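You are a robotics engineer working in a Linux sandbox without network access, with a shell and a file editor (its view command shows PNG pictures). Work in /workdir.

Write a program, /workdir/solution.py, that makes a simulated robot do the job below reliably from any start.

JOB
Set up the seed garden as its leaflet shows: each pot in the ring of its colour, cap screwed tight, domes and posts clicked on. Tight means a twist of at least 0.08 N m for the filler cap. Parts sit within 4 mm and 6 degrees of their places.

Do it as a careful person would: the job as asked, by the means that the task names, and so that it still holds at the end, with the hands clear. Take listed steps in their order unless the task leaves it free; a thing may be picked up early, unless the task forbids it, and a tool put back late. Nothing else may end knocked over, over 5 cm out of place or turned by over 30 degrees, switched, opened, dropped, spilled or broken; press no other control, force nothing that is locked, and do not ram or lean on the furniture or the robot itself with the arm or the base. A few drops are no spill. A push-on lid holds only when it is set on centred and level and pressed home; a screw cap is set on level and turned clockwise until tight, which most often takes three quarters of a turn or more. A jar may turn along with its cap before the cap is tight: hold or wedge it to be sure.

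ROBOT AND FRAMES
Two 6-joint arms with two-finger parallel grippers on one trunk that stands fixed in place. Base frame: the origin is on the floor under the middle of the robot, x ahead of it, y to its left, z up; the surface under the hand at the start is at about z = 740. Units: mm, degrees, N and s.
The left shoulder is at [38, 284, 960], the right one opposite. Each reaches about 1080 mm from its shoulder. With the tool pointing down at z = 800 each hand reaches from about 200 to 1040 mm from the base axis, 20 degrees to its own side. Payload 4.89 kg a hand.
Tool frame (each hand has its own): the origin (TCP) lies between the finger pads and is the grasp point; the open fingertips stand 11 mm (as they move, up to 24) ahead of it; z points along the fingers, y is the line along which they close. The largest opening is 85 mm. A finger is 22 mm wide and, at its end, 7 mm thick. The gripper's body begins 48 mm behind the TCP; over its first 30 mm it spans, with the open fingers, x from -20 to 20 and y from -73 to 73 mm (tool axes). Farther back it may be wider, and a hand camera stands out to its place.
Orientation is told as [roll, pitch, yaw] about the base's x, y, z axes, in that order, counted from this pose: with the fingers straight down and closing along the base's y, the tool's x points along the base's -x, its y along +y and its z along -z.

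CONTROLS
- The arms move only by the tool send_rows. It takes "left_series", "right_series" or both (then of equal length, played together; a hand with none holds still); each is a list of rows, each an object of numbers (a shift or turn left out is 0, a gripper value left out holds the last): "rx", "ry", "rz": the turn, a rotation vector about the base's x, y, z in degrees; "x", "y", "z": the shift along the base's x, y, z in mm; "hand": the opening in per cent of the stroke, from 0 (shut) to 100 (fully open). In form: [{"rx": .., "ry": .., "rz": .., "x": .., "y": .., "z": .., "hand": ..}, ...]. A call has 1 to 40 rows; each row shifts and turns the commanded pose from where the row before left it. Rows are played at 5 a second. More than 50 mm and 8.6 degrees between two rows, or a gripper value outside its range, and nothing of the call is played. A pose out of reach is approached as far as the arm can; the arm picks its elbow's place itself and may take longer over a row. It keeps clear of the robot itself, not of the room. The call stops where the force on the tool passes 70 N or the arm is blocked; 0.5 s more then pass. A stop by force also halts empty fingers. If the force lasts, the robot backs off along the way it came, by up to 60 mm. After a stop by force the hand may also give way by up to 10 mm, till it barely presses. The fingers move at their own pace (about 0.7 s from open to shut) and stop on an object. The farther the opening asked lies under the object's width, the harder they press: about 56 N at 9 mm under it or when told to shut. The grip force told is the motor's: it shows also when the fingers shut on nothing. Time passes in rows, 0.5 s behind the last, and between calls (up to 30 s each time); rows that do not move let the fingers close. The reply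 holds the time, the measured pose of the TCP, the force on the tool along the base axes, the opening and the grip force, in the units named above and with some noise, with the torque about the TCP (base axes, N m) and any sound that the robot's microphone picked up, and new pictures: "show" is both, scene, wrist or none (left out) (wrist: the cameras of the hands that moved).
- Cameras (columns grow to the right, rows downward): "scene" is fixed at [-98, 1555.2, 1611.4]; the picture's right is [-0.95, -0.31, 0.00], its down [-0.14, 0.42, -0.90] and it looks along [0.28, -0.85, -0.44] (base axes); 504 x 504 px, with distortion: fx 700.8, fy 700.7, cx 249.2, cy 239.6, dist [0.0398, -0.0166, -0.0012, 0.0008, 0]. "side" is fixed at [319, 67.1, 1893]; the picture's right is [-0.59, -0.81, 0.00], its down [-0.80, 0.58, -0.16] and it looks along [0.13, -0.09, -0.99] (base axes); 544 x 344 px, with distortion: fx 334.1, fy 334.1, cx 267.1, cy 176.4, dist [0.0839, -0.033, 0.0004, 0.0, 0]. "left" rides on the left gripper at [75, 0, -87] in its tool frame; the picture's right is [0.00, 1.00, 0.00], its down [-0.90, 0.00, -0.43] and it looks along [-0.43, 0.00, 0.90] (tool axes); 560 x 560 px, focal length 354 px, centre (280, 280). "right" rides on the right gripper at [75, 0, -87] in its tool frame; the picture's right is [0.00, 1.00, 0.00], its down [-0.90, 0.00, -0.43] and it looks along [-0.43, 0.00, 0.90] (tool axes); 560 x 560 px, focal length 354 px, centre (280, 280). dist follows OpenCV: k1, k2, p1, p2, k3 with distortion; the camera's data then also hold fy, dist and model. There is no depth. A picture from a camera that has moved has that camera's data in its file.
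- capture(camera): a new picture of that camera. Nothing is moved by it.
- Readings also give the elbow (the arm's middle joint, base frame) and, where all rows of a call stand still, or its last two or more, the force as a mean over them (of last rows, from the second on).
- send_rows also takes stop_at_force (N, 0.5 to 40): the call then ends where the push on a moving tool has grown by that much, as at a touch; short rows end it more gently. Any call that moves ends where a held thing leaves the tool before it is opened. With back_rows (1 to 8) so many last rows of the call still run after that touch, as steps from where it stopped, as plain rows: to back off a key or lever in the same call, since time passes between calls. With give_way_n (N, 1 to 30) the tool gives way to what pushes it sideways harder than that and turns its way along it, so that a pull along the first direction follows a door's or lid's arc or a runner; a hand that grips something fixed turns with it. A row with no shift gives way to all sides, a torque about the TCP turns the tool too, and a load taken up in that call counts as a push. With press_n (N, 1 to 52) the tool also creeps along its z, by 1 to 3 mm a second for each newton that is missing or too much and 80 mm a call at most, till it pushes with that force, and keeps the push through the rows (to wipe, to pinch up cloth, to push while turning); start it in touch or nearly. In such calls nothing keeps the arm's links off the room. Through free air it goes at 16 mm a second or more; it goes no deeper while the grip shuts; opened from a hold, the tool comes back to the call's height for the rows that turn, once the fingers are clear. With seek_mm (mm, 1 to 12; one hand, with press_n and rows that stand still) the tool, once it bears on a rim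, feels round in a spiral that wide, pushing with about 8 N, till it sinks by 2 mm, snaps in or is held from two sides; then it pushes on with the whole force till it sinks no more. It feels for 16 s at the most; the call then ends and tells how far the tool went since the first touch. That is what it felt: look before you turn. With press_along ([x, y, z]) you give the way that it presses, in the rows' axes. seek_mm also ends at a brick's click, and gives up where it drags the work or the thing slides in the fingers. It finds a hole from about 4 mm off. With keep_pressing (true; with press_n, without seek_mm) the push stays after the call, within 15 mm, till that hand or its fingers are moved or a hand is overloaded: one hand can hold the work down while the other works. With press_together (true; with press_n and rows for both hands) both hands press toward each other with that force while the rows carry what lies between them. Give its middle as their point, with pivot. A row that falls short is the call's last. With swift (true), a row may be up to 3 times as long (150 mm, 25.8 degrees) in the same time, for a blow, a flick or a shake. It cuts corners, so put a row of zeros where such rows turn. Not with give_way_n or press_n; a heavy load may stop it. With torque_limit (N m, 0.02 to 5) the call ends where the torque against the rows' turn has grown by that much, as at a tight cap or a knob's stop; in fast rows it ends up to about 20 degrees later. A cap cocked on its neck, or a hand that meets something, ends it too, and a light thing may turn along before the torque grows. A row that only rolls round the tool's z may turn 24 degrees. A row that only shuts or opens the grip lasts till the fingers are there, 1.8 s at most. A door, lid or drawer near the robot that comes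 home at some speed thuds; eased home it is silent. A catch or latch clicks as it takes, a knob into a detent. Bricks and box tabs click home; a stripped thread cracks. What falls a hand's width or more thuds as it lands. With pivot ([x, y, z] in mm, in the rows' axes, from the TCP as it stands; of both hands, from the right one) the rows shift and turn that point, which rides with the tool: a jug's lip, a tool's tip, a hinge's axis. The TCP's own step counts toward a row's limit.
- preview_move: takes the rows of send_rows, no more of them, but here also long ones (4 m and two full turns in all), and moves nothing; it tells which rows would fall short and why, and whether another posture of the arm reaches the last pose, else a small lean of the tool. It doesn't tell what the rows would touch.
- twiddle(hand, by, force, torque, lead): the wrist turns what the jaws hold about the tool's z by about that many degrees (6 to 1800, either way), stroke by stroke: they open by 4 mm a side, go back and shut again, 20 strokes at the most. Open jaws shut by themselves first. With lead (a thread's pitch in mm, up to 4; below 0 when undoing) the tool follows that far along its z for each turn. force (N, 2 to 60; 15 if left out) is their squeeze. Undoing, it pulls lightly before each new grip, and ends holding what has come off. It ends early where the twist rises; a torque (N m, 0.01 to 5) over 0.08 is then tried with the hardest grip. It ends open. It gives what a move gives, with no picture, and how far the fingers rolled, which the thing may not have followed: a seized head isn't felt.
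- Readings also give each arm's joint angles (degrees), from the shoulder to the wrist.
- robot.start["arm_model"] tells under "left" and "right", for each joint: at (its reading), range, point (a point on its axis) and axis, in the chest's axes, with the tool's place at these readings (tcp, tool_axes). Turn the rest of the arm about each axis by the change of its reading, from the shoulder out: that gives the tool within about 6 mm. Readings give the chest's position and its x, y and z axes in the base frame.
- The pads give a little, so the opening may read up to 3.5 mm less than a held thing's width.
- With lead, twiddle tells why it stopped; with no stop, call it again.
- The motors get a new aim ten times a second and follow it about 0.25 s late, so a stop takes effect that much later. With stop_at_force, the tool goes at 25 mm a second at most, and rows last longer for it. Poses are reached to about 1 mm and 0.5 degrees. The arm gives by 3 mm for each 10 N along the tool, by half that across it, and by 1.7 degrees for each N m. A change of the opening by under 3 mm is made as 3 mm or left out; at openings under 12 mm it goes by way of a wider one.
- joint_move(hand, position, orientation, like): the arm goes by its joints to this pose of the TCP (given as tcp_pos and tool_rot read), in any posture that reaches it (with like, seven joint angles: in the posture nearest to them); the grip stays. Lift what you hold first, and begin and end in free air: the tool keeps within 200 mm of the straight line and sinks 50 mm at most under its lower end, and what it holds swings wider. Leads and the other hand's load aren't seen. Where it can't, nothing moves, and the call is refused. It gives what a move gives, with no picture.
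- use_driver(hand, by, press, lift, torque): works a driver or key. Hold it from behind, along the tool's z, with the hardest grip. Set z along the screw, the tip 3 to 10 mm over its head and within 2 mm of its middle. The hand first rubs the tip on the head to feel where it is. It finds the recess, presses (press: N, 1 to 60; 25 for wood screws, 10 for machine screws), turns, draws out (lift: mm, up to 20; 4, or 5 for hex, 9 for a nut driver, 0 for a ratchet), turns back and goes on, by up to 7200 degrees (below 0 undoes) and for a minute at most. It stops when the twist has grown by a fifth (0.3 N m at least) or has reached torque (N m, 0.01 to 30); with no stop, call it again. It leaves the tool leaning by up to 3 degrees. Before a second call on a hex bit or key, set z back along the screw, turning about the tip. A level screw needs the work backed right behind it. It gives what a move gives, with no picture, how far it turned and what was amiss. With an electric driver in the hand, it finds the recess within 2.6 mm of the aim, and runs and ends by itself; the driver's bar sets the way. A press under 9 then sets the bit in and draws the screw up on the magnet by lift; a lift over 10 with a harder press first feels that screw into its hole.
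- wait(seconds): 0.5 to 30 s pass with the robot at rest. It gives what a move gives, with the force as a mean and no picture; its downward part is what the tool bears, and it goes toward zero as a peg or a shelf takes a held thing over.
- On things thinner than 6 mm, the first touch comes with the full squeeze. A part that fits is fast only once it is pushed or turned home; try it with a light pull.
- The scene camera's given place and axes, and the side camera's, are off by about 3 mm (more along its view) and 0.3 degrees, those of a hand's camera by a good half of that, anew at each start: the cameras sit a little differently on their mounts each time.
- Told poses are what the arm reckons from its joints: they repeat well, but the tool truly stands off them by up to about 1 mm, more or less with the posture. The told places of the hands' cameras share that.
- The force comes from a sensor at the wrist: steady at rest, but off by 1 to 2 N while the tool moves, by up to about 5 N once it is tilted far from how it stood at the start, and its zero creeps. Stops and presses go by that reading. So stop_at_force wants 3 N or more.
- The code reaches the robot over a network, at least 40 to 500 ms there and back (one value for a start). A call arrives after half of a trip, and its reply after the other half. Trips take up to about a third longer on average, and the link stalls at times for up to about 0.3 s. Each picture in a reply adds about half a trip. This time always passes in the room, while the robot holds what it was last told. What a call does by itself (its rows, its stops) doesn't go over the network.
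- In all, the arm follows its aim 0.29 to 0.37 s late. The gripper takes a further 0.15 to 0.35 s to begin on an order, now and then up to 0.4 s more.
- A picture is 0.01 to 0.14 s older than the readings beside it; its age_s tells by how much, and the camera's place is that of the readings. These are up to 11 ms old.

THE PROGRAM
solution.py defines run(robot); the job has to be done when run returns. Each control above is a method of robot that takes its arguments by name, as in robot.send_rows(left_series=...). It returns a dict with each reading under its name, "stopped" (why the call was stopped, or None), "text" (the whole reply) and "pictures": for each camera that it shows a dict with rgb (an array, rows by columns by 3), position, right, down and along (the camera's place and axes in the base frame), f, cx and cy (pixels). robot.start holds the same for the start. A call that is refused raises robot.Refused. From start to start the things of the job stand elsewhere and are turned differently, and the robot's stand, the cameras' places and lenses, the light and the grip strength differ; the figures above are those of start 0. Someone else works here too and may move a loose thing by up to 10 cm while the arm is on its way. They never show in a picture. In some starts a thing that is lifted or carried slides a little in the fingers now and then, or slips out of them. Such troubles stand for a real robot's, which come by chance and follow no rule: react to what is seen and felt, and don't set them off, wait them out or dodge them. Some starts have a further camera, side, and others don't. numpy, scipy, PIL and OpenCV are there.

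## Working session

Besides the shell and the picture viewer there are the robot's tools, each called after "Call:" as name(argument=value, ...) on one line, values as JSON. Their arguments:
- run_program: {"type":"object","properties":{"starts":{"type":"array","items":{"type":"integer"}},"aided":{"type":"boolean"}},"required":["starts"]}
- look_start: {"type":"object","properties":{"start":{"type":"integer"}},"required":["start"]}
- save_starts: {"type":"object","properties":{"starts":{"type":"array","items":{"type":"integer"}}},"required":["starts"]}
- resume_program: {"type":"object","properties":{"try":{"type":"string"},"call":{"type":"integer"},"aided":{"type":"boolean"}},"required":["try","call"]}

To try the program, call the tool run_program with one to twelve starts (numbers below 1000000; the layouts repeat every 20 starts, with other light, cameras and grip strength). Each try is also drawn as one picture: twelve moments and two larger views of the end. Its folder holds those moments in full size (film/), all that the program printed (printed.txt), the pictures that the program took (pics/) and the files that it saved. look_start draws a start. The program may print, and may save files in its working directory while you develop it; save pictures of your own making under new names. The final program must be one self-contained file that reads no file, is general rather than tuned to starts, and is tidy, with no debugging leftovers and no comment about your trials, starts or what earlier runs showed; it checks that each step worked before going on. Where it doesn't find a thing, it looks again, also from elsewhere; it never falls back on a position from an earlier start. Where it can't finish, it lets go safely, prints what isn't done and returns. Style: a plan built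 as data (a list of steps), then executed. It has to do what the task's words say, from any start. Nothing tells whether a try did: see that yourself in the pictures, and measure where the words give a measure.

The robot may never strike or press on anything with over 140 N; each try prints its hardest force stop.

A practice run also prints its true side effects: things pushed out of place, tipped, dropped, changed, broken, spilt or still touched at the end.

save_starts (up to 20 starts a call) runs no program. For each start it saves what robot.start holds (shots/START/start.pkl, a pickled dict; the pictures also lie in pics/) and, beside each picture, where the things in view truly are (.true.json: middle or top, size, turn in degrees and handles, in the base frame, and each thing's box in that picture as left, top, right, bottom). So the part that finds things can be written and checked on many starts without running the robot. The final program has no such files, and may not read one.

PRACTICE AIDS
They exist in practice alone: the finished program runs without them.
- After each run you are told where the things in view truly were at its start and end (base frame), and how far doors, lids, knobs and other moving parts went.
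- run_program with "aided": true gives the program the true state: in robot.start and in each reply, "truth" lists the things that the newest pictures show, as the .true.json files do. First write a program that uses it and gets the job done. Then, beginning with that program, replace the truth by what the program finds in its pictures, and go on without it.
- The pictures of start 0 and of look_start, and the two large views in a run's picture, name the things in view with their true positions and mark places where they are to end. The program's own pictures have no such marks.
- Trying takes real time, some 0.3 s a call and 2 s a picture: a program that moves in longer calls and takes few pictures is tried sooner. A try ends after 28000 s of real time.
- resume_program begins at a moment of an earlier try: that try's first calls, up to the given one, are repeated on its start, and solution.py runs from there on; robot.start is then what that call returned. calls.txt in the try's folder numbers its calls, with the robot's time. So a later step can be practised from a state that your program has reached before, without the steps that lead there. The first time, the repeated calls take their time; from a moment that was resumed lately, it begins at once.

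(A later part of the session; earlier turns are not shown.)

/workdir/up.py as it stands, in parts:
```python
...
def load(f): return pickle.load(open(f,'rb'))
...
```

View /workdir/v/a.png

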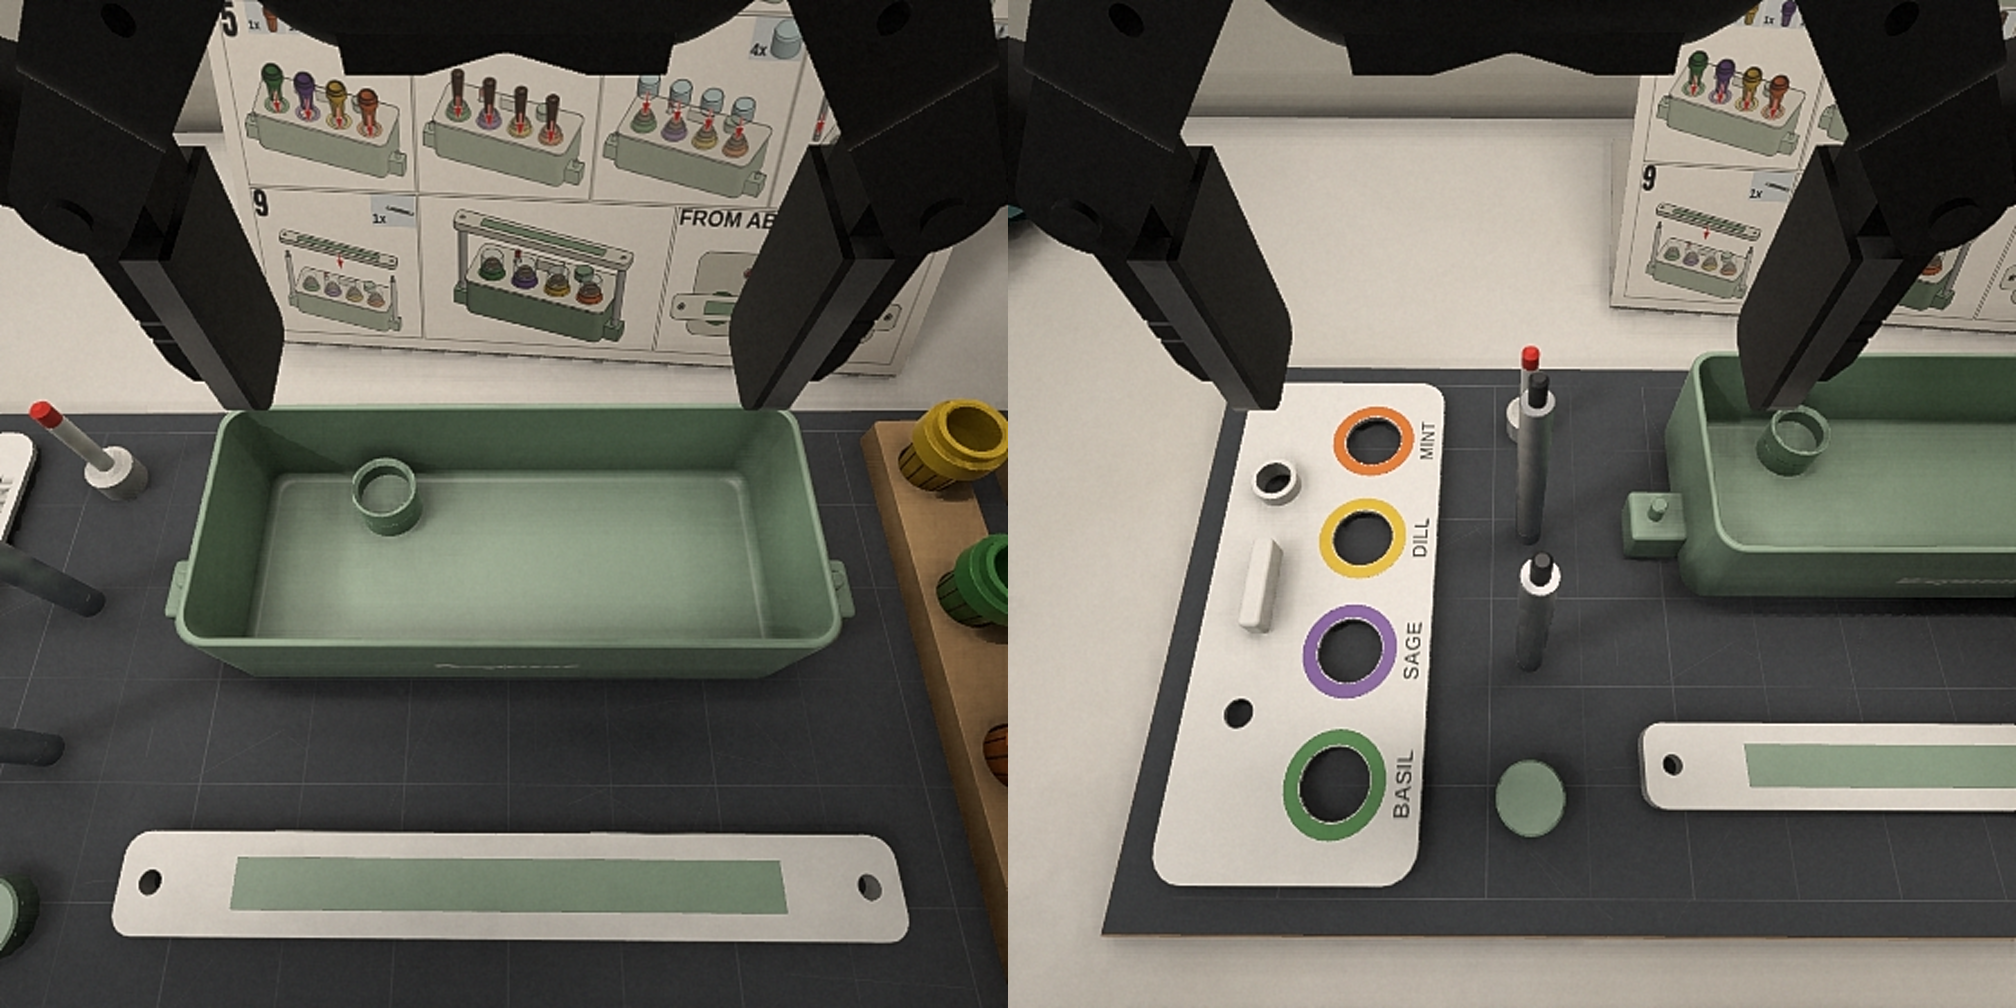

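View /workdir/v/b.png

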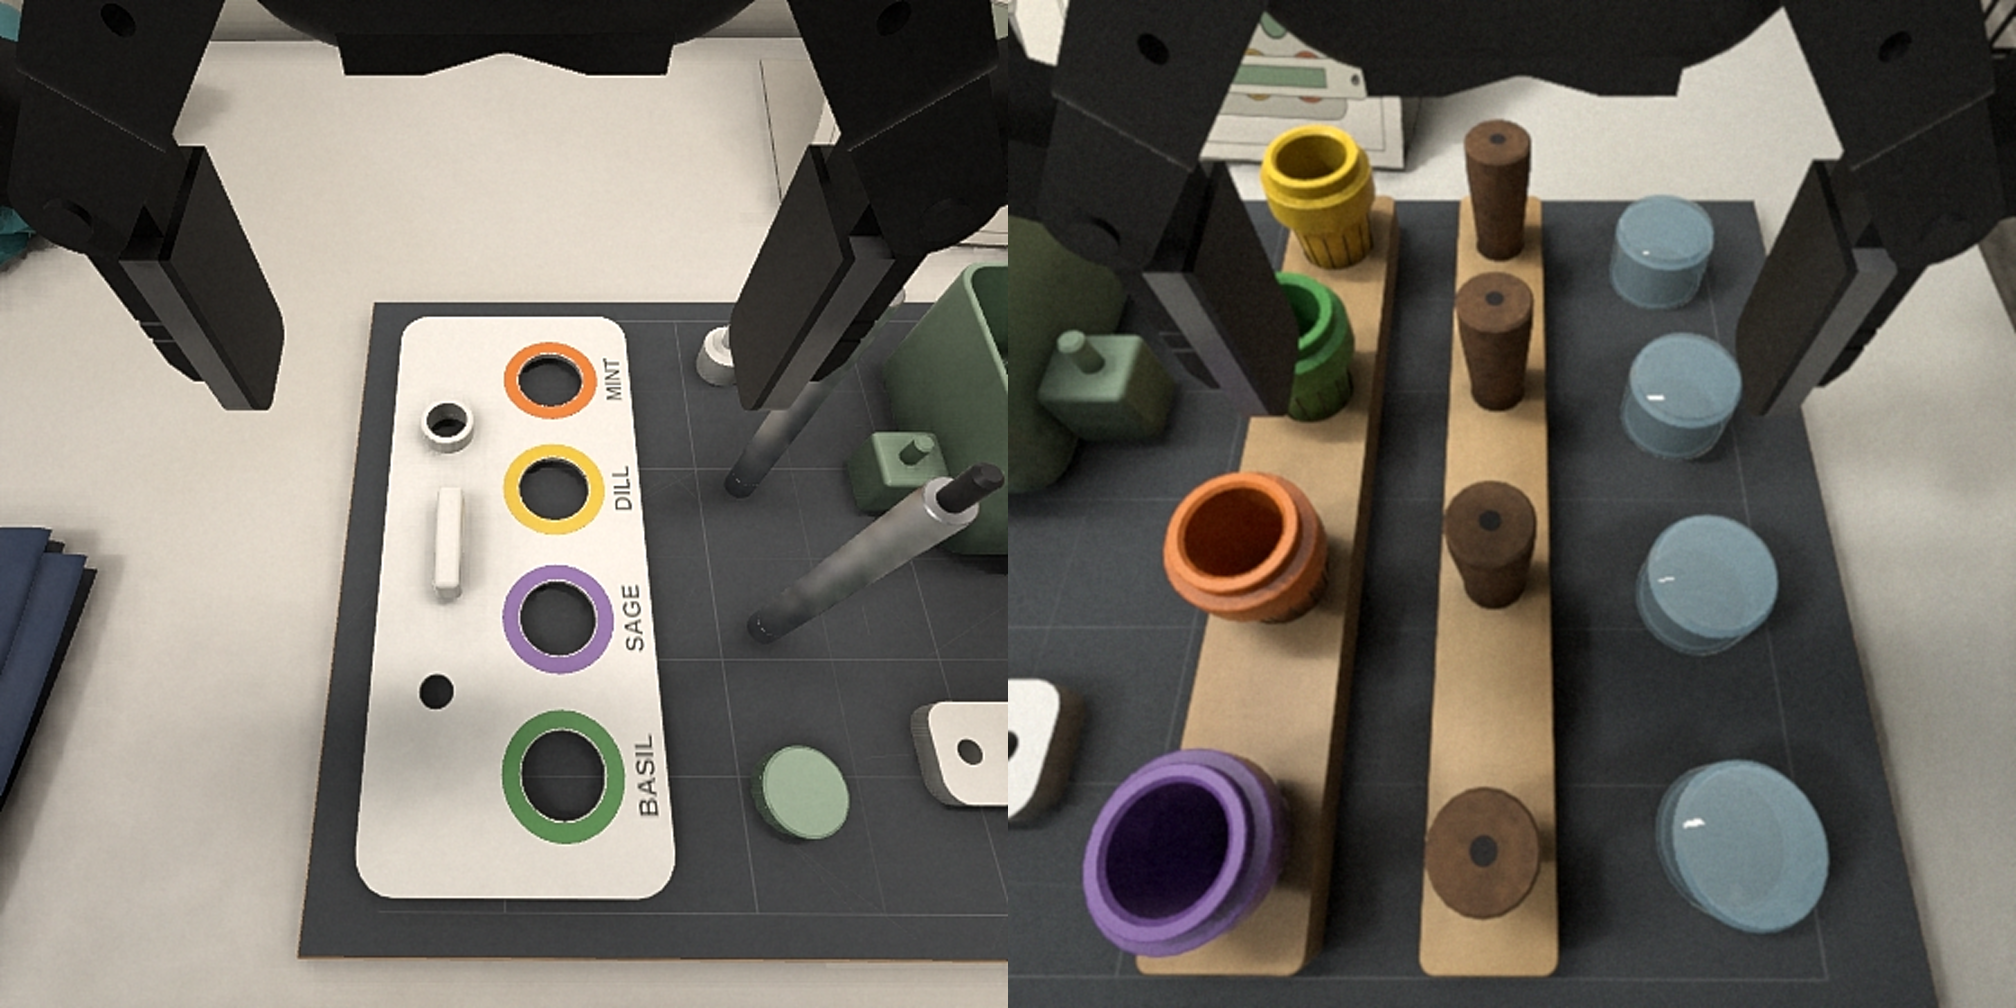

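View /workdir/v/c.png

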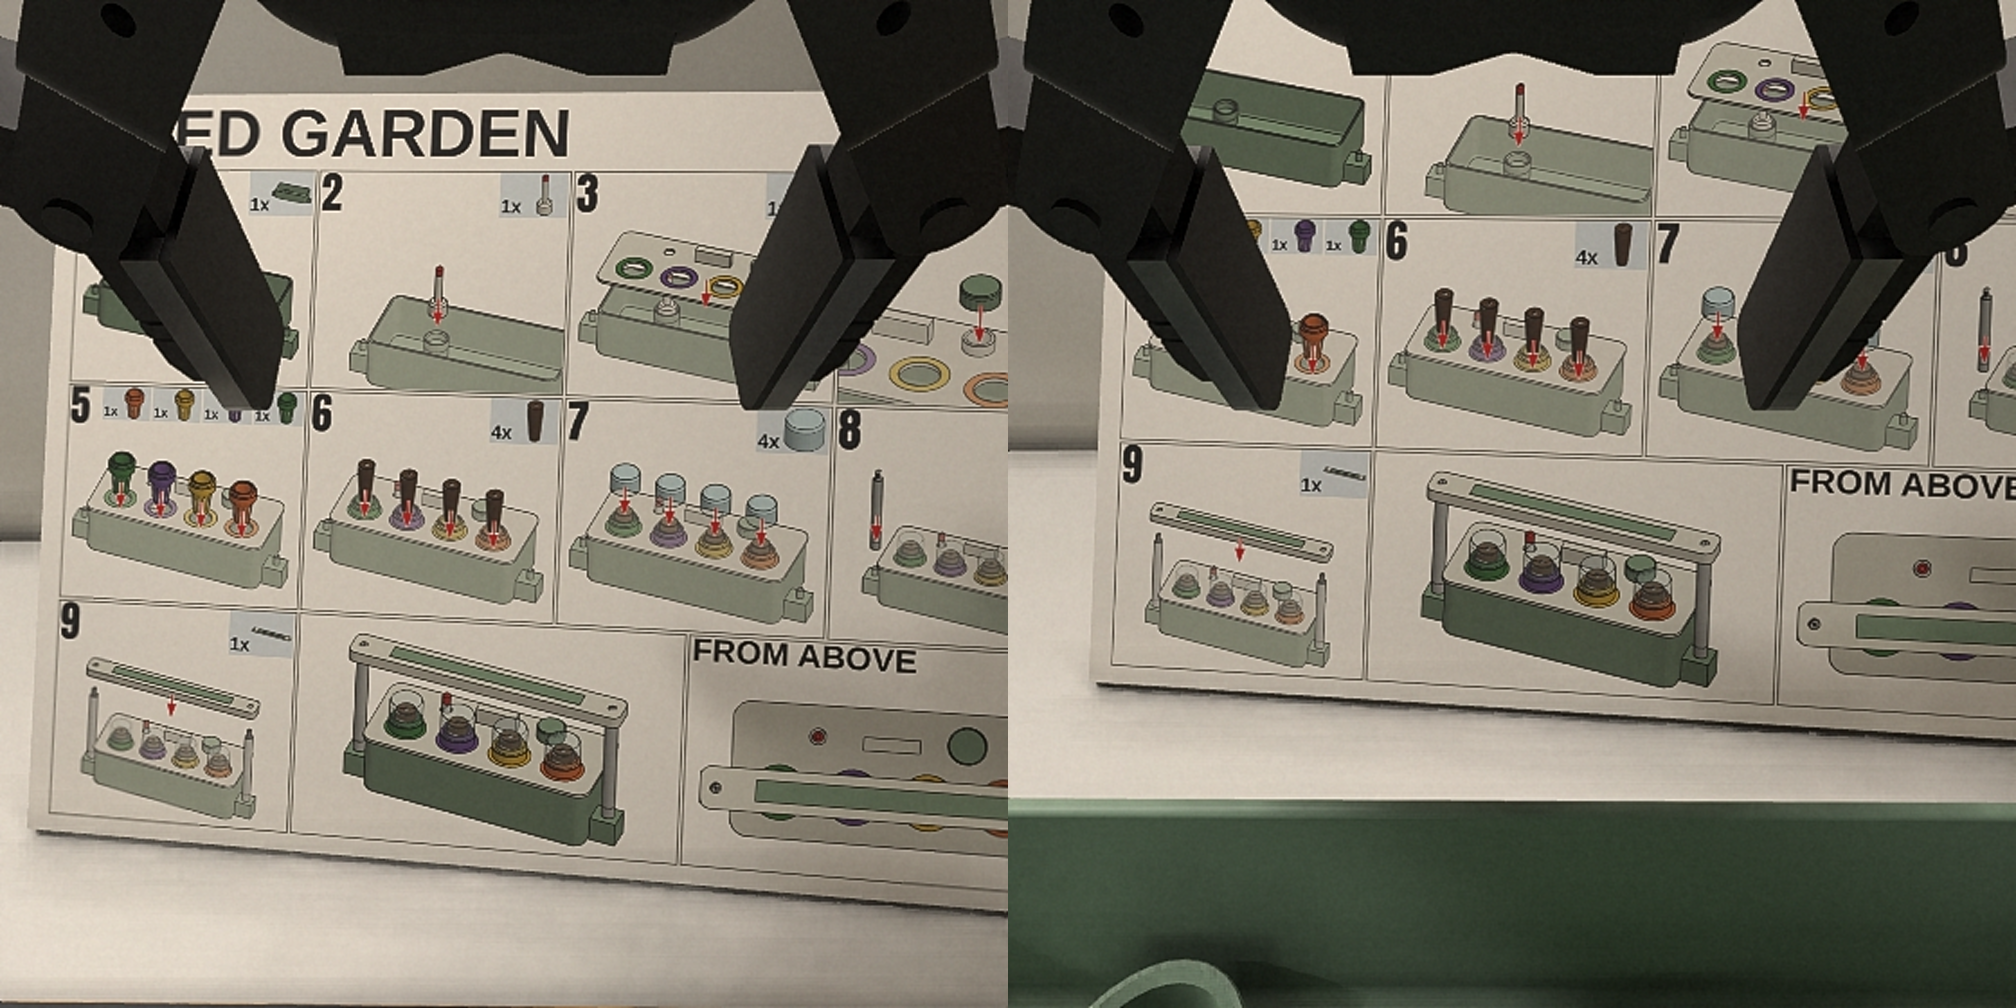

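View /workdir/runs/002_start0/film.png

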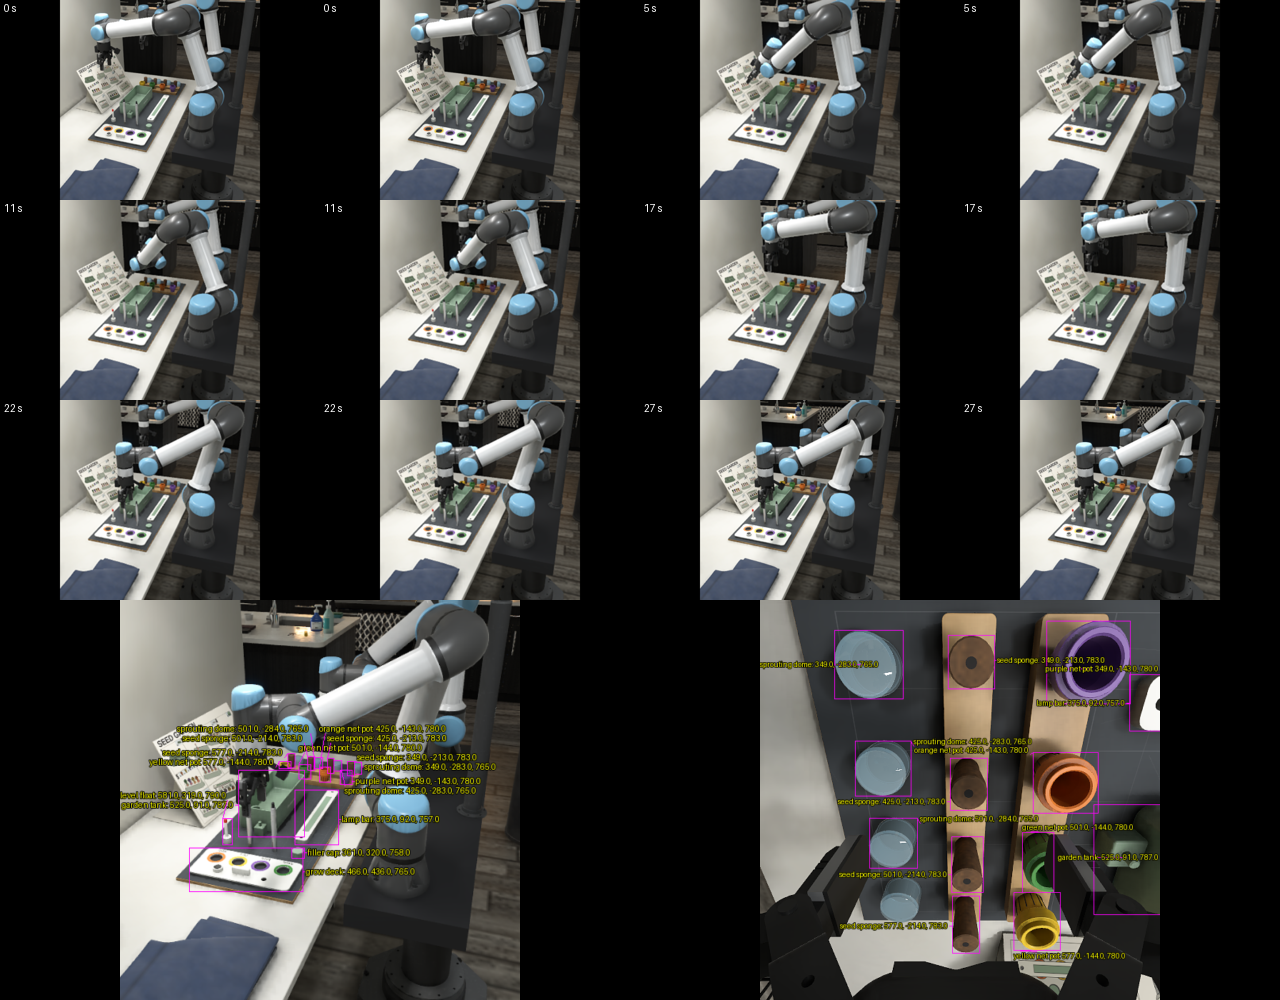

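```bash
cd /workdir; python3 - <<'E'
import pickle,numpy as np
for s in range(20):
    st=pickle.load(open(f'shots/{s}/start.pkl','rb'))
    from scipy.spatial.transform import Rotation as Rot
    o=[]
    for h in('left','right'):
        p=st['pictures'][h]; R=Rot.from_euler('xyz',st[h+'_tool_rot'],degrees=True).as_matrix()@np.diag([-1,1,-1])
        o+=[np.round(R.T@(p['position']-st[h+'_tcp_pos']),1),p['f'],p['rgb'].shape[:2],p['cx'],'dist' in p]
    print(s,*o)
E
cat > solution.py <<'E'
import numpy as np, cv2, pickle
from scipy.spatial.transform import Rotation as Rot
R0=np.diag([-1.,1,-1])
def Rm(r,p,y): return Rot.from_euler('xyz',[r,p,y],degrees=True).as_matrix()
class B:
    def __init__(s,robot): s.r=robot; s.st=robot.start; s.n=0
    def go(s,h,pos,R,hand=None,v=False):
        if len(np.shape(R))==1: R=Rm(*R)
        p=np.array(s.st[h+'_tcp_pos']); Rc=Rm(*s.st[h+'_tool_rot'])
        d=np.array(pos)-p; w=Rot.from_matrix(R@Rc.T).as_rotvec(degrees=True)
        n=int(max(np.linalg.norm(d)/45,np.linalg.norm(w)/8))+1
        row=dict(zip(['x','y','z','rx','ry','rz'],map(float,list(d/n)+list(w/n))))
        if hand is not None: row['hand']=hand
        s.st=s.r.send_rows(**{h+'_series':[row]*n+[{'x':0}]*3})
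        print(h,np.round(pos,1),s.st[h+'_tcp_pos'],s.st[h+'_tool_rot'],s.st['stopped'],s.st['time_s'])
        if v:
            for i in range(3):
                s.st=s.r.wait(seconds=0.5); print('   ',s.st[h+'_tcp_pos'],s.st[h+'_tool_rot'],s.st[h+'_force'],s.st['time_s'])
    def pic(s,h,name):
        r=s.r.capture(camera=h); p=r['pictures'][h]
        p['keys']=list(r); p['truth']=r.get('truth'); p['tcp']=r.get(h+'_tcp_pos',s.st[h+'_tcp_pos']); p['rot']=r.get(h+'_tool_rot',s.st[h+'_tool_rot']); p['hand']=h
        pickle.dump(p,open(f'{name}.pkl','wb'))
    def look(s,h,tgt,dist,yaw,pitch,name,v=False):
        R=Rm(0,0,yaw)@Rm(0,pitch,0); T=R@R0
        a=np.radians(18); d=T@np.array([-np.sin(a),0,np.cos(a)])
        pos=np.array(tgt)-d*dist-T@np.array([75,0,-87])
        s.go(h,pos,R,v=v); s.pic(h,name)
def run(robot):
    b=B(robot); L='left'; R='right'
    b.go(L,[480,300,1080],[0,0,0],v=True)
    b.go(R,[480,-350,1080],[0,0,0],v=True)
    D=[466,436,760]
    b.look(L,D,340,0,0,'d0',True); b.look(L,D,340,-90,0,'d1',True); b.look(L,D,340,-150,0,'d2'); b.look(L,D,340,0,0,'d3'); b.look(L,D,340,90,0,'d4')
    b.look(L,D,250,90,20,'d5');b.look(L,D,250,0,0,'d6'); b.look(L,D,250,-90,-20,'d7'); b.look(L,[466,470,765],200,-90,-35,'d8')
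    b.look(L,[466,340,830],330,-90,-35,'p0');b.look(L,[466,320,830],300,-45,-25,'p1'); b.look(L,[466,320,830],330,0,0,'p2')
    b.look(L,[540,290,790],300,0,-10,'f0');b.look(L,[540,230,790],300,-90,0,'f1')
    T=[525,91,800]
    b.look(L,T,330,-90,0,'t0');b.look(L,T,330,0,0,'t1');b.look(L,T,330,0,18,'t2'); b.look(L,[525,150,790],240,0,0,'t3'); b.look(L,[525,-50,790],240,0,0,'t4')
    b.look(L,[375,92,760],300,0,0,'b0');b.look(L,[375,200,760],300,0,18,'b1')
    b.go(L,[480,400,1080],[0,0,0])
    P=[460,-213,790]
    b.look(R,P,300,0,0,'r0');b.look(R,P,300,90,0,'r1');b.look(R,P,300,150,0,'r2');b.look(R,P,300,0,18,'r3');b.look(R,P,300,-90,0,'r4')
    b.look(R,P,230,0,0,'r5');b.look(R,P,230,90,-35,'r6');b.look(R,[500,-100,790],230,60,-25,'r7'); b.look(R,[525,20,790],280,90,-20,'r8');b.look(R,[480,-40,790],260,0,0,'r9')
E
```

```text
0 [ 76.3   0.8 -87.5] 353.6 (560, 560) 280.0 False [ 74.5  -0.2 -86.6] 353.6 (560, 560) 280.0 False
1 [ 74.1   1.3 -87.9] 353.6 (560, 560) 280.0 False [ 75.2  -1.1 -86.8] 353.6 (560, 560) 280.0 False
2 [ 76.3   0.9 -87.9] 353.6 (560, 560) 280.0 False [ 74.1  -0.3 -86.5] 353.6 (560, 560) 280.0 False
3 [ 76.6  -0.7 -88. ] 353.6 (560, 560) 280.0 False [ 74.3   0.8 -86.6] 353.6 (560, 560) 280.0 False
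4 [ 75.   -1.  -87.9] 353.6 (560, 560) 280.0 False [ 75.2   0.6 -86.8] 353.6 (560, 560) 280.0 False
5 [ 75.9   1.1 -87.6] 353.6 (560, 560) 280.0 False [ 74.1  -0.4 -86.9] 353.6 (560, 560) 280.0 False
6 [ 76.2   0.2 -87.8] 353.6 (560, 560) 280.0 False [ 74.4   0.3 -86.7] 353.6 (560, 560) 280.0 False
7 [ 74.5  -1.6 -87.9] 353.6 (560, 560) 280.0 False [ 75.7   0.7 -86.7] 353.6 (560, 560) 280.0 False
8 [ 75.7  -1.  -87.8] 353.6 (560, 560) 280.0 False [ 75.1   0.9 -86.7] 353.6 (560, 560) 280.0 False
9 [ 73.5  -0.6 -87.8] 353.6 (560, 560) 280.0 False [ 76.2   0.1 -86.6] 353.6 (560, 560) 280.0 False
10 [ 73.6  -1.  -87.9] 353.6 (560, 560) 280.0 False [ 75.7   0.4 -86.8] 353.6 (560, 560) 280.0 False
11 [ 75.4  -0.8 -87.8] 353.6 (560, 560) 280.0 False [ 75.1   0.7 -86.9] 353.6 (560, 560) 280.0 False
12 [ 74.2   0.9 -87.6] 353.6 (560, 560) 280.0 False [ 75.4  -0.6 -86.8] 353.6 (560, 560) 280.0 False
13 [ 75.1  -1.7 -88. ] 353.6 (560, 560) 280.0 False [ 75.5   0.9 -87.1] 353.6 (560, 560) 280.0 False
14 [ 75.6  -1.2 -87.7] 353.6 (560, 560) 280.0 False [ 75.5   0.6 -86.6] 353.6 (560, 560) 280.0 False
15 [ 74.5  -1.1 -87.6] 353.6 (560, 560) 280.0 False [ 75.8   0.7 -86.9] 353.6 (560, 560) 280.0 False
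16 [ 73.5   0.5 -88. ] 353.6 (560, 560) 280.0 False [ 75.8  -0.5 -86.9] 353.6 (560, 560) 280.0 False
17 [ 76.5   0.  -87.7] 353.6 (560, 560) 280.0 False [ 74.2   0.5 -86.8] 353.6 (560, 560) 280.0 False
18 [ 74.2  -0.  -87.7] 353.6 (560, 560) 280.0 False [ 75.7  -0.3 -87. ] 353.6 (560, 560) 280.0 False
19 [ 73.9   1.3 -88.1] 353.6 (560, 560) 280.0 False [ 75.2  -0.8 -86.9] 353.6 (560, 560) 280.0 False
```

Call:
run_program(starts=[0], aided=true)

```text
start 0: the program ran to its end; ended at 123 s after 77 calls; force stops 0; side effects: none; picture: runs/003_start0/film.png
truly, at the start (base frame, mm): garden tank middle [525.0, 91.0, 787.0], turned -90.0 degrees; level float middle [581.0, 319.0, 790.0], turned -90.0 degrees; grow deck middle [466.0, 436.0, 765.0], turned 0.0 degrees; green net pot middle [501.0, -144.0, 780.0], turned -90.0 degrees; seed sponge middle [349.0, -213.0, 783.0], turned -90.0 degrees; purple net pot middle [349.0, -143.0, 780.0], turned -90.0 degrees; seed sponge middle [425.0, -213.0, 783.0], turned -90.0 degrees; yellow net pot middle [577.0, -144.0, 780.0], turned -90.0 degrees; seed sponge middle [501.0, -214.0, 783.0], turned -90.0 degrees; orange net pot middle [425.0, -143.0, 780.0], turned -90.0 degrees; seed sponge middle [577.0, -214.0, 783.0], turned -90.0 degrees; lamp bar middle [375.0, 92.0, 757.0], turned -90.0 degrees; filler cap middle [361.0, 320.0, 758.0], turned -90.0 degrees; sprouting dome middle [349.0, -283.0, 765.0], turned -90.0 degrees; sprouting dome middle [425.0, -283.0, 765.0], turned -90.0 degrees; sprouting dome middle [501.0, -284.0, 765.0], turned -90.0 degrees
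truly, at the end (base frame, mm): garden tank middle [525.0, 91.0, 787.0], turned -90.0 degrees; level float middle [581.0, 319.0, 790.0], turned -90.0 degrees; grow deck middle [466.0, 436.0, 765.0], turned 0.0 degrees; green net pot middle [501.0, -144.0, 780.0], turned -90.0 degrees; seed sponge middle [349.0, -213.0, 783.0], turned -90.0 degrees; purple net pot middle [349.0, -143.0, 780.0], turned -90.0 degrees; seed sponge middle [425.0, -213.0, 783.0], turned -90.0 degrees; yellow net pot middle [577.0, -144.0, 780.0], turned -90.0 degrees; seed sponge middle [501.0, -214.0, 783.0], turned -90.0 degrees; orange net pot middle [425.0, -143.0, 780.0], turned -90.0 degrees; seed sponge middle [577.0, -214.0, 783.0], turned -90.0 degrees; lamp bar middle [375.0, 92.0, 757.0], turned -90.0 degrees; filler cap middle [361.0, 320.0, 758.0], turned -90.0 degrees; sprouting dome middle [349.0, -283.0, 765.0], turned -90.0 degrees; sprouting dome middle [425.0, -283.0, 765.0], turned -90.0 degrees; sprouting dome middle [501.0, -284.0, 765.0], turned -90.0 degrees
0.1, -0.2, -89.8] [0.2, -0.5, -0.1] 23.1
    [466.6, 466.0, 996.2] [-0.1, -0.2, -89.8] [0.2, -0.5, 0.0] 24.3
    [466.6, 466.0, 996.2] [-0.1, -0.2, -89.8] [0.1, -0.3, -0.1] 25.5
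left [492.  451.  996.4] [492.0, 450.7, 996.4] [-0.1, 0.1, -149.9] None 28.8
left [435.9 436.  996.4] [435.3, 436.1, 996.4] [0.1, -0.2, -0.4] None 34.2
left [466.  405.9 996.4] [466.1, 405.7, 996.7] [0.0, 0.2, 90.1] None 38.3
left [466.  485.4 902.4] [466.5, 485.7, 902.4] [0.1, 20.0, 89.9] None 40.7
left [463.7 436.  910.8] [463.9, 436.2, 910.5] [-0.2, 0.1, 0.0] None 44.7
left [466.  489.7 900.9] [466.3, 490.9, 901.2] [0.1, -20.2, -89.9] None 48.8
left [466.  518.4 857.1] [466.1, 517.5, 857.0] [-0.1, -34.7, -89.9] None 50.9
left [ 466.   492.2 1000.4] [465.0, 492.7, 1000.4] [0.1, -35.4, -89.8] None 53.3
left [ 395.4  390.6 1002.3] [396.5, 390.8, 1001.7] [0.0, -25.0, -45.3] None 56.2
left [ 439.   320.  1056.8] [438.9, 319.6, 1057.5] [0.1, 0.4, 0.1] None 59.3
left [488.1 290.  982.2] [488.0, 290.1, 981.9] [-0.3, -10.1, 0.2] None 61.5
left [540.  247.7 988.3] [539.7, 248.2, 987.9] [0.1, -0.2, -90.2] None 65.6
left [ 525.   118.  1026.8] [524.7, 117.9, 1026.7] [0.1, 0.0, -90.2] None 68.0
left [ 498.    91.  1026.8] [498.3, 91.5, 1026.5] [0.1, 0.2, 0.1] None 72.1
left [ 569.4   91.  1024.1] [569.0, 91.5, 1024.4] [-0.3, 17.7, 0.0] None 74.3
left [525.8 150.  931.3] [526.3, 149.6, 931.6] [0.3, 0.1, 0.0] None 76.6
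left [525.8 -50.  931.3] [525.4, -50.1, 930.7] [0.0, 0.0, 0.1] None 79.3
left [357.3  92.  958.3] [358.3, 91.4, 958.5] [0.0, 0.0, 0.1] None 82.0
left [419.4 200.  954.1] [418.8, 200.7, 954.0] [-0.2, 18.0, 0.1] None 84.2
left [ 480  400 1080] [479.9, 399.2, 1080.0] [0.0, -0.1, -0.1] None 87.0
right [ 442.3 -213.   988.3] [442.2, -212.7, 988.7] [0.0, -0.1, 0.1] None 89.2
right [ 460.  -230.7  988.3] [460.7, -231.2, 988.2] [0.0, -0.1, 89.6] None 93.2
right [ 475.3 -221.9  988.3] [475.0, -220.9, 988.9] [-0.4, 0.1, 150.1] None 96.5
right [ 504.4 -213.   984.1] [503.4, -213.6, 982.5] [0.3, 17.9, 0.1] None 102.0
right [ 460.  -195.3  988.3] [459.8, -195.6, 989.0] [-0.1, 0.0, -90.0] None 106.0
right [ 463.9 -213.   921.7] [463.4, -213.3, 922.0] [0.4, 0.3, -0.3] None 110.1
right [ 460.  -285.3  900.2] [460.1, -285.2, 900.1] [-0.4, -35.2, 90.3] None 114.2
right [ 473.9 -145.1  911.1] [474.6, -145.4, 911.5] [0.2, -25.2, 60.2] None 116.6
right [525.  -52.2 954.5] [524.7, -52.6, 953.7] [-0.1, -19.9, 89.8] None 119.0
right [474.7 -40.  950.3] [474.0, -39.0, 950.5] [0.0, -0.2, 0.1] None 123.1
```

```bash
cd /workdir; d=runs/003_start0; head -20 $d/printed.txt; cat > grid.py <<'E'
import pickle,sys,cv2,numpy as np,os
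out=sys.argv[1]; sc=float(sys.argv[2]); nc=int(sys.argv[3]); ims=[]
for f in sys.argv[4:]:
    im=pickle.load(open(f,'rb'))['rgb'][::-1,::-1,::-1] if f.endswith('pkl') else cv2.imread(f)
    if not f.endswith('pkl') and ('left' in f or 'right' in f): im=im[::-1,::-1]
    im=cv2.resize(np.ascontiguousarray(im),(int(560*sc),int(560*sc*im.shape[0]/im.shape[1])),interpolation=cv2.INTER_CUBIC)
    im=cv2.copyMakeBorder(im,0,int(560*sc)-im.shape[0],0,0,0)
    cv2.putText(im,os.path.basename(f)[:-4],(5,20),0,0.6,(0,255,255),2); ims.append(im)
while len(ims)%nc: ims.append(np.zeros_like(ims[0]))
cv2.imwrite(out,np.vstack([np.hstack(ims[i:i+nc]) for i in range(0,len(ims),nc)]))
E
python3 grid.py v/a.png 1.15 3 $d/{d8,p0,p1,f0,t3,b1}.pkl; python3 grid.py v/b.png 1.15 3 $d/{r3,r6,r7,r8,r9,t4}.pkl
python3 - <<'E'
import pickle,glob
for f in ['p1','p2','r6']:
    p=pickle.load(open(f'runs/003_start0/{f}.pkl','rb')); print(p['keys']); print([(t['name'],t['centre'],t['size']) for t in (p['truth'] or [])] if isinstance(p['truth'],list) else p['truth'])
E
```

```text
left [ 480  300 1080] [479.8, 299.7, 1079.8] [0.0, 0.0, 0.0] None 2.5
    [479.8, 299.7, 1079.8] [0.0, 0.0, 0.0] [0.0, -0.2, -0.4] 3.7
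    [479.8, 299.7, 1079.8] [0.0, 0.0, 0.0] [0.0, -0.4, -0.3] 4.9
    [479.8, 299.7, 1079.8] [0.0, 0.0, 0.0] [0.1, -0.3, -0.3] 6.1
right [ 480 -350 1080] [479.7, -349.9, 1079.9] [0.1, 0.1, 0.1] None 8.4
    [479.8, -349.9, 1079.9] [0.1, 0.1, 0.1] [0.1, 0.0, 0.0] 9.7
    [479.8, -349.9, 1079.9] [0.1, 0.1, 0.1] [-0.3, -0.2, 0.1] 10.8
    [479.8, -349.9, 1079.9] [0.1, 0.1, 0.1] [-0.2, 0.1, 0.3] 12.0
left [435.9 436.  996.4] [436.0, 435.7, 996.0] [0.0, 0.0, 0.0] None 14.2
    [436.0, 435.7, 996.0] [0.0, 0.0, 0.0] [0.1, -0.6, -0.2] 15.4
    [436.0, 435.7, 996.0] [0.0, 0.0, 0.0] [0.2, -0.6, -0.1] 16.6
    [436.0, 435.7, 996.0] [0.0, 0.0, 0.0] [0.2, -0.5, -0.1] 17.8
left [466.  466.1 996.4] [466.6, 466.0, 996.2] [-0.1, -0.2, -89.9] None 22.0
    [466.6, 466.0, 996.2] [-0.1, -0.2, -89.8] [0.2, -0.5, -0.1] 23.1
    [466.6, 466.0, 996.2] [-0.1, -0.2, -89.8] [0.2, -0.5, 0.0] 24.3
    [466.6, 466.0, 996.2] [-0.1, -0.2, -89.8] [0.1, -0.3, -0.1] 25.5
left [492.  451.  996.4] [492.0, 450.7, 996.4] [-0.1, 0.1, -149.9] None 28.8
left [435.9 436.  996.4] [435.3, 436.1, 996.4] [0.1, -0.2, -0.4] None 34.2
left [466.  405.9 996.4] [466.1, 405.7, 996.7] [0.0, 0.2, 90.1] None 38.3
left [466.  485.4 902.4] [466.5, 485.7, 902.4] [0.1, 20.0, 89.9] None 40.7
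['stopped', 'text', 'taken', 'truth', 'pictures']
[('garden tank', [525.0, 91.0, 787.0], [342.0, 120.0, 75.0]), ('level float', [581.0, 319.0, 790.0], [26.0, 26.0, 80.0]), ('grow deck', [466.0, 436.0, 765.0], [286.0, 126.0, 31.0]), ('green net pot', [501.0, -144.0, 780.0], [42.0, 42.0, 60.0]), ('seed sponge', [349.0, -213.0, 783.0], [25.0, 25.0, 66.0]), ('purple net pot', [349.0, -143.0, 780.0], [42.0, 42.0, 60.0]), ('seed sponge', [425.0, -213.0, 783.0], [25.0, 25.0, 66.0]), ('yellow net pot', [577.0, -144.0, 780.0], [42.0, 42.0, 60.0]), ('seed sponge', [501.0, -214.0, 783.0], [25.0, 25.0, 66.0]), ('orange net pot', [425.0, -143.0, 780.0], [42.0, 42.0, 60.0]), ('seed sponge', [577.0, -214.0, 783.0], [25.0, 25.0, 66.0]), ('lamp bar', [375.0, 92.0, 757.0], [342.0, 40.0, 14.0]), ('filler cap', [361.0, 320.0, 758.0], [34.0, 34.0, 16.0]), ('sprouting dome', [349.0, -283.0, 765.0], [41.0, 41.0, 31.0]), ('sprouting dome', [425.0, -283.0, 765.0], [41.0, 41.0, 31.0]), ('sprouting dome', [501.0, -284.0, 765.0], [41.0, 41.0, 31.0])]
['stopped', 'text', 'taken', 'truth', 'pictures']
[('garden tank', [525.0, 91.0, 787.0], [342.0, 120.0, 75.0]), ('level float', [581.0, 319.0, 790.0], [26.0, 26.0, 80.0]), ('grow deck', [466.0, 436.0, 765.0], [286.0, 126.0, 31.0]), ('green net pot', [501.0, -144.0, 780.0], [42.0, 42.0, 60.0]), ('seed sponge', [349.0, -213.0, 783.0], [25.0, 25.0, 66.0]), ('purple net pot', [349.0, -143.0, 780.0], [42.0, 42.0, 60.0]), ('seed sponge', [425.0, -213.0, 783.0], [25.0, 25.0, 66.0]), ('yellow net pot', [577.0, -144.0, 780.0], [42.0, 42.0, 60.0]), ('seed sponge', [501.0, -214.0, 783.0], [25.0, 25.0, 66.0]), ('orange net pot', [425.0, -143.0, 780.0], [42.0, 42.0, 60.0]), ('seed sponge', [577.0, -214.0, 783.0], [25.0, 25.0, 66.0]), ('lamp bar', [375.0, 92.0, 757.0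], [342.0, 40.0, 14.0]), ('filler cap', [361.0, 320.0, 758.0], [34.0, 34.0, 16.0]), ('sprouting dome', [349.0, -283.0, 765.0], [41.0, 41.0, 31.0]), ('sprouting dome', [425.0, -283.0, 765.0], [41.0, 41.0, 31.0]), ('sprouting dome', [501.0, -284.0, 765.0], [41.0, 41.0, 31.0])]
['stopped', 'text', 'taken', 'truth', 'pictures']
[('garden tank', [525.0, 91.0, 787.0], [342.0, 120.0, 75.0]), ('level float', [581.0, 319.0, 790.0], [26.0, 26.0, 80.0]), ('grow deck', [466.0, 436.0, 765.0], [286.0, 126.0, 31.0]), ('green net pot', [501.0, -144.0, 780.0], [42.0, 42.0, 60.0]), ('seed sponge', [349.0, -213.0, 783.0], [25.0, 25.0, 66.0]), ('purple net pot', [349.0, -143.0, 780.0], [42.0, 42.0, 60.0]), ('seed sponge', [425.0, -213.0, 783.0], [25.0, 25.0, 66.0]), ('yellow net pot', [577.0, -144.0, 780.0], [42.0, 42.0, 60.0]), ('seed sponge', [501.0, -214.0, 783.0], [25.0, 25.0, 66.0]), ('orange net pot', [425.0, -143.0, 780.0], [42.0, 42.0, 60.0]), ('seed sponge', [577.0, -214.0, 783.0], [25.0, 25.0, 66.0]), ('lamp bar', [375.0, 92.0, 757.0], [342.0, 40.0, 14.0]), ('filler cap', [361.0, 320.0, 758.0], [34.0, 34.0, 16.0]), ('sprouting dome', [349.0, -283.0, 765.0], [41.0, 41.0, 31.0]), ('sprouting dome', [425.0, -283.0, 765.0], [41.0, 41.0, 31.0]), ('sprouting dome', [501.0, -284.0, 765.0], [41.0, 41.0, 31.0])]
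```

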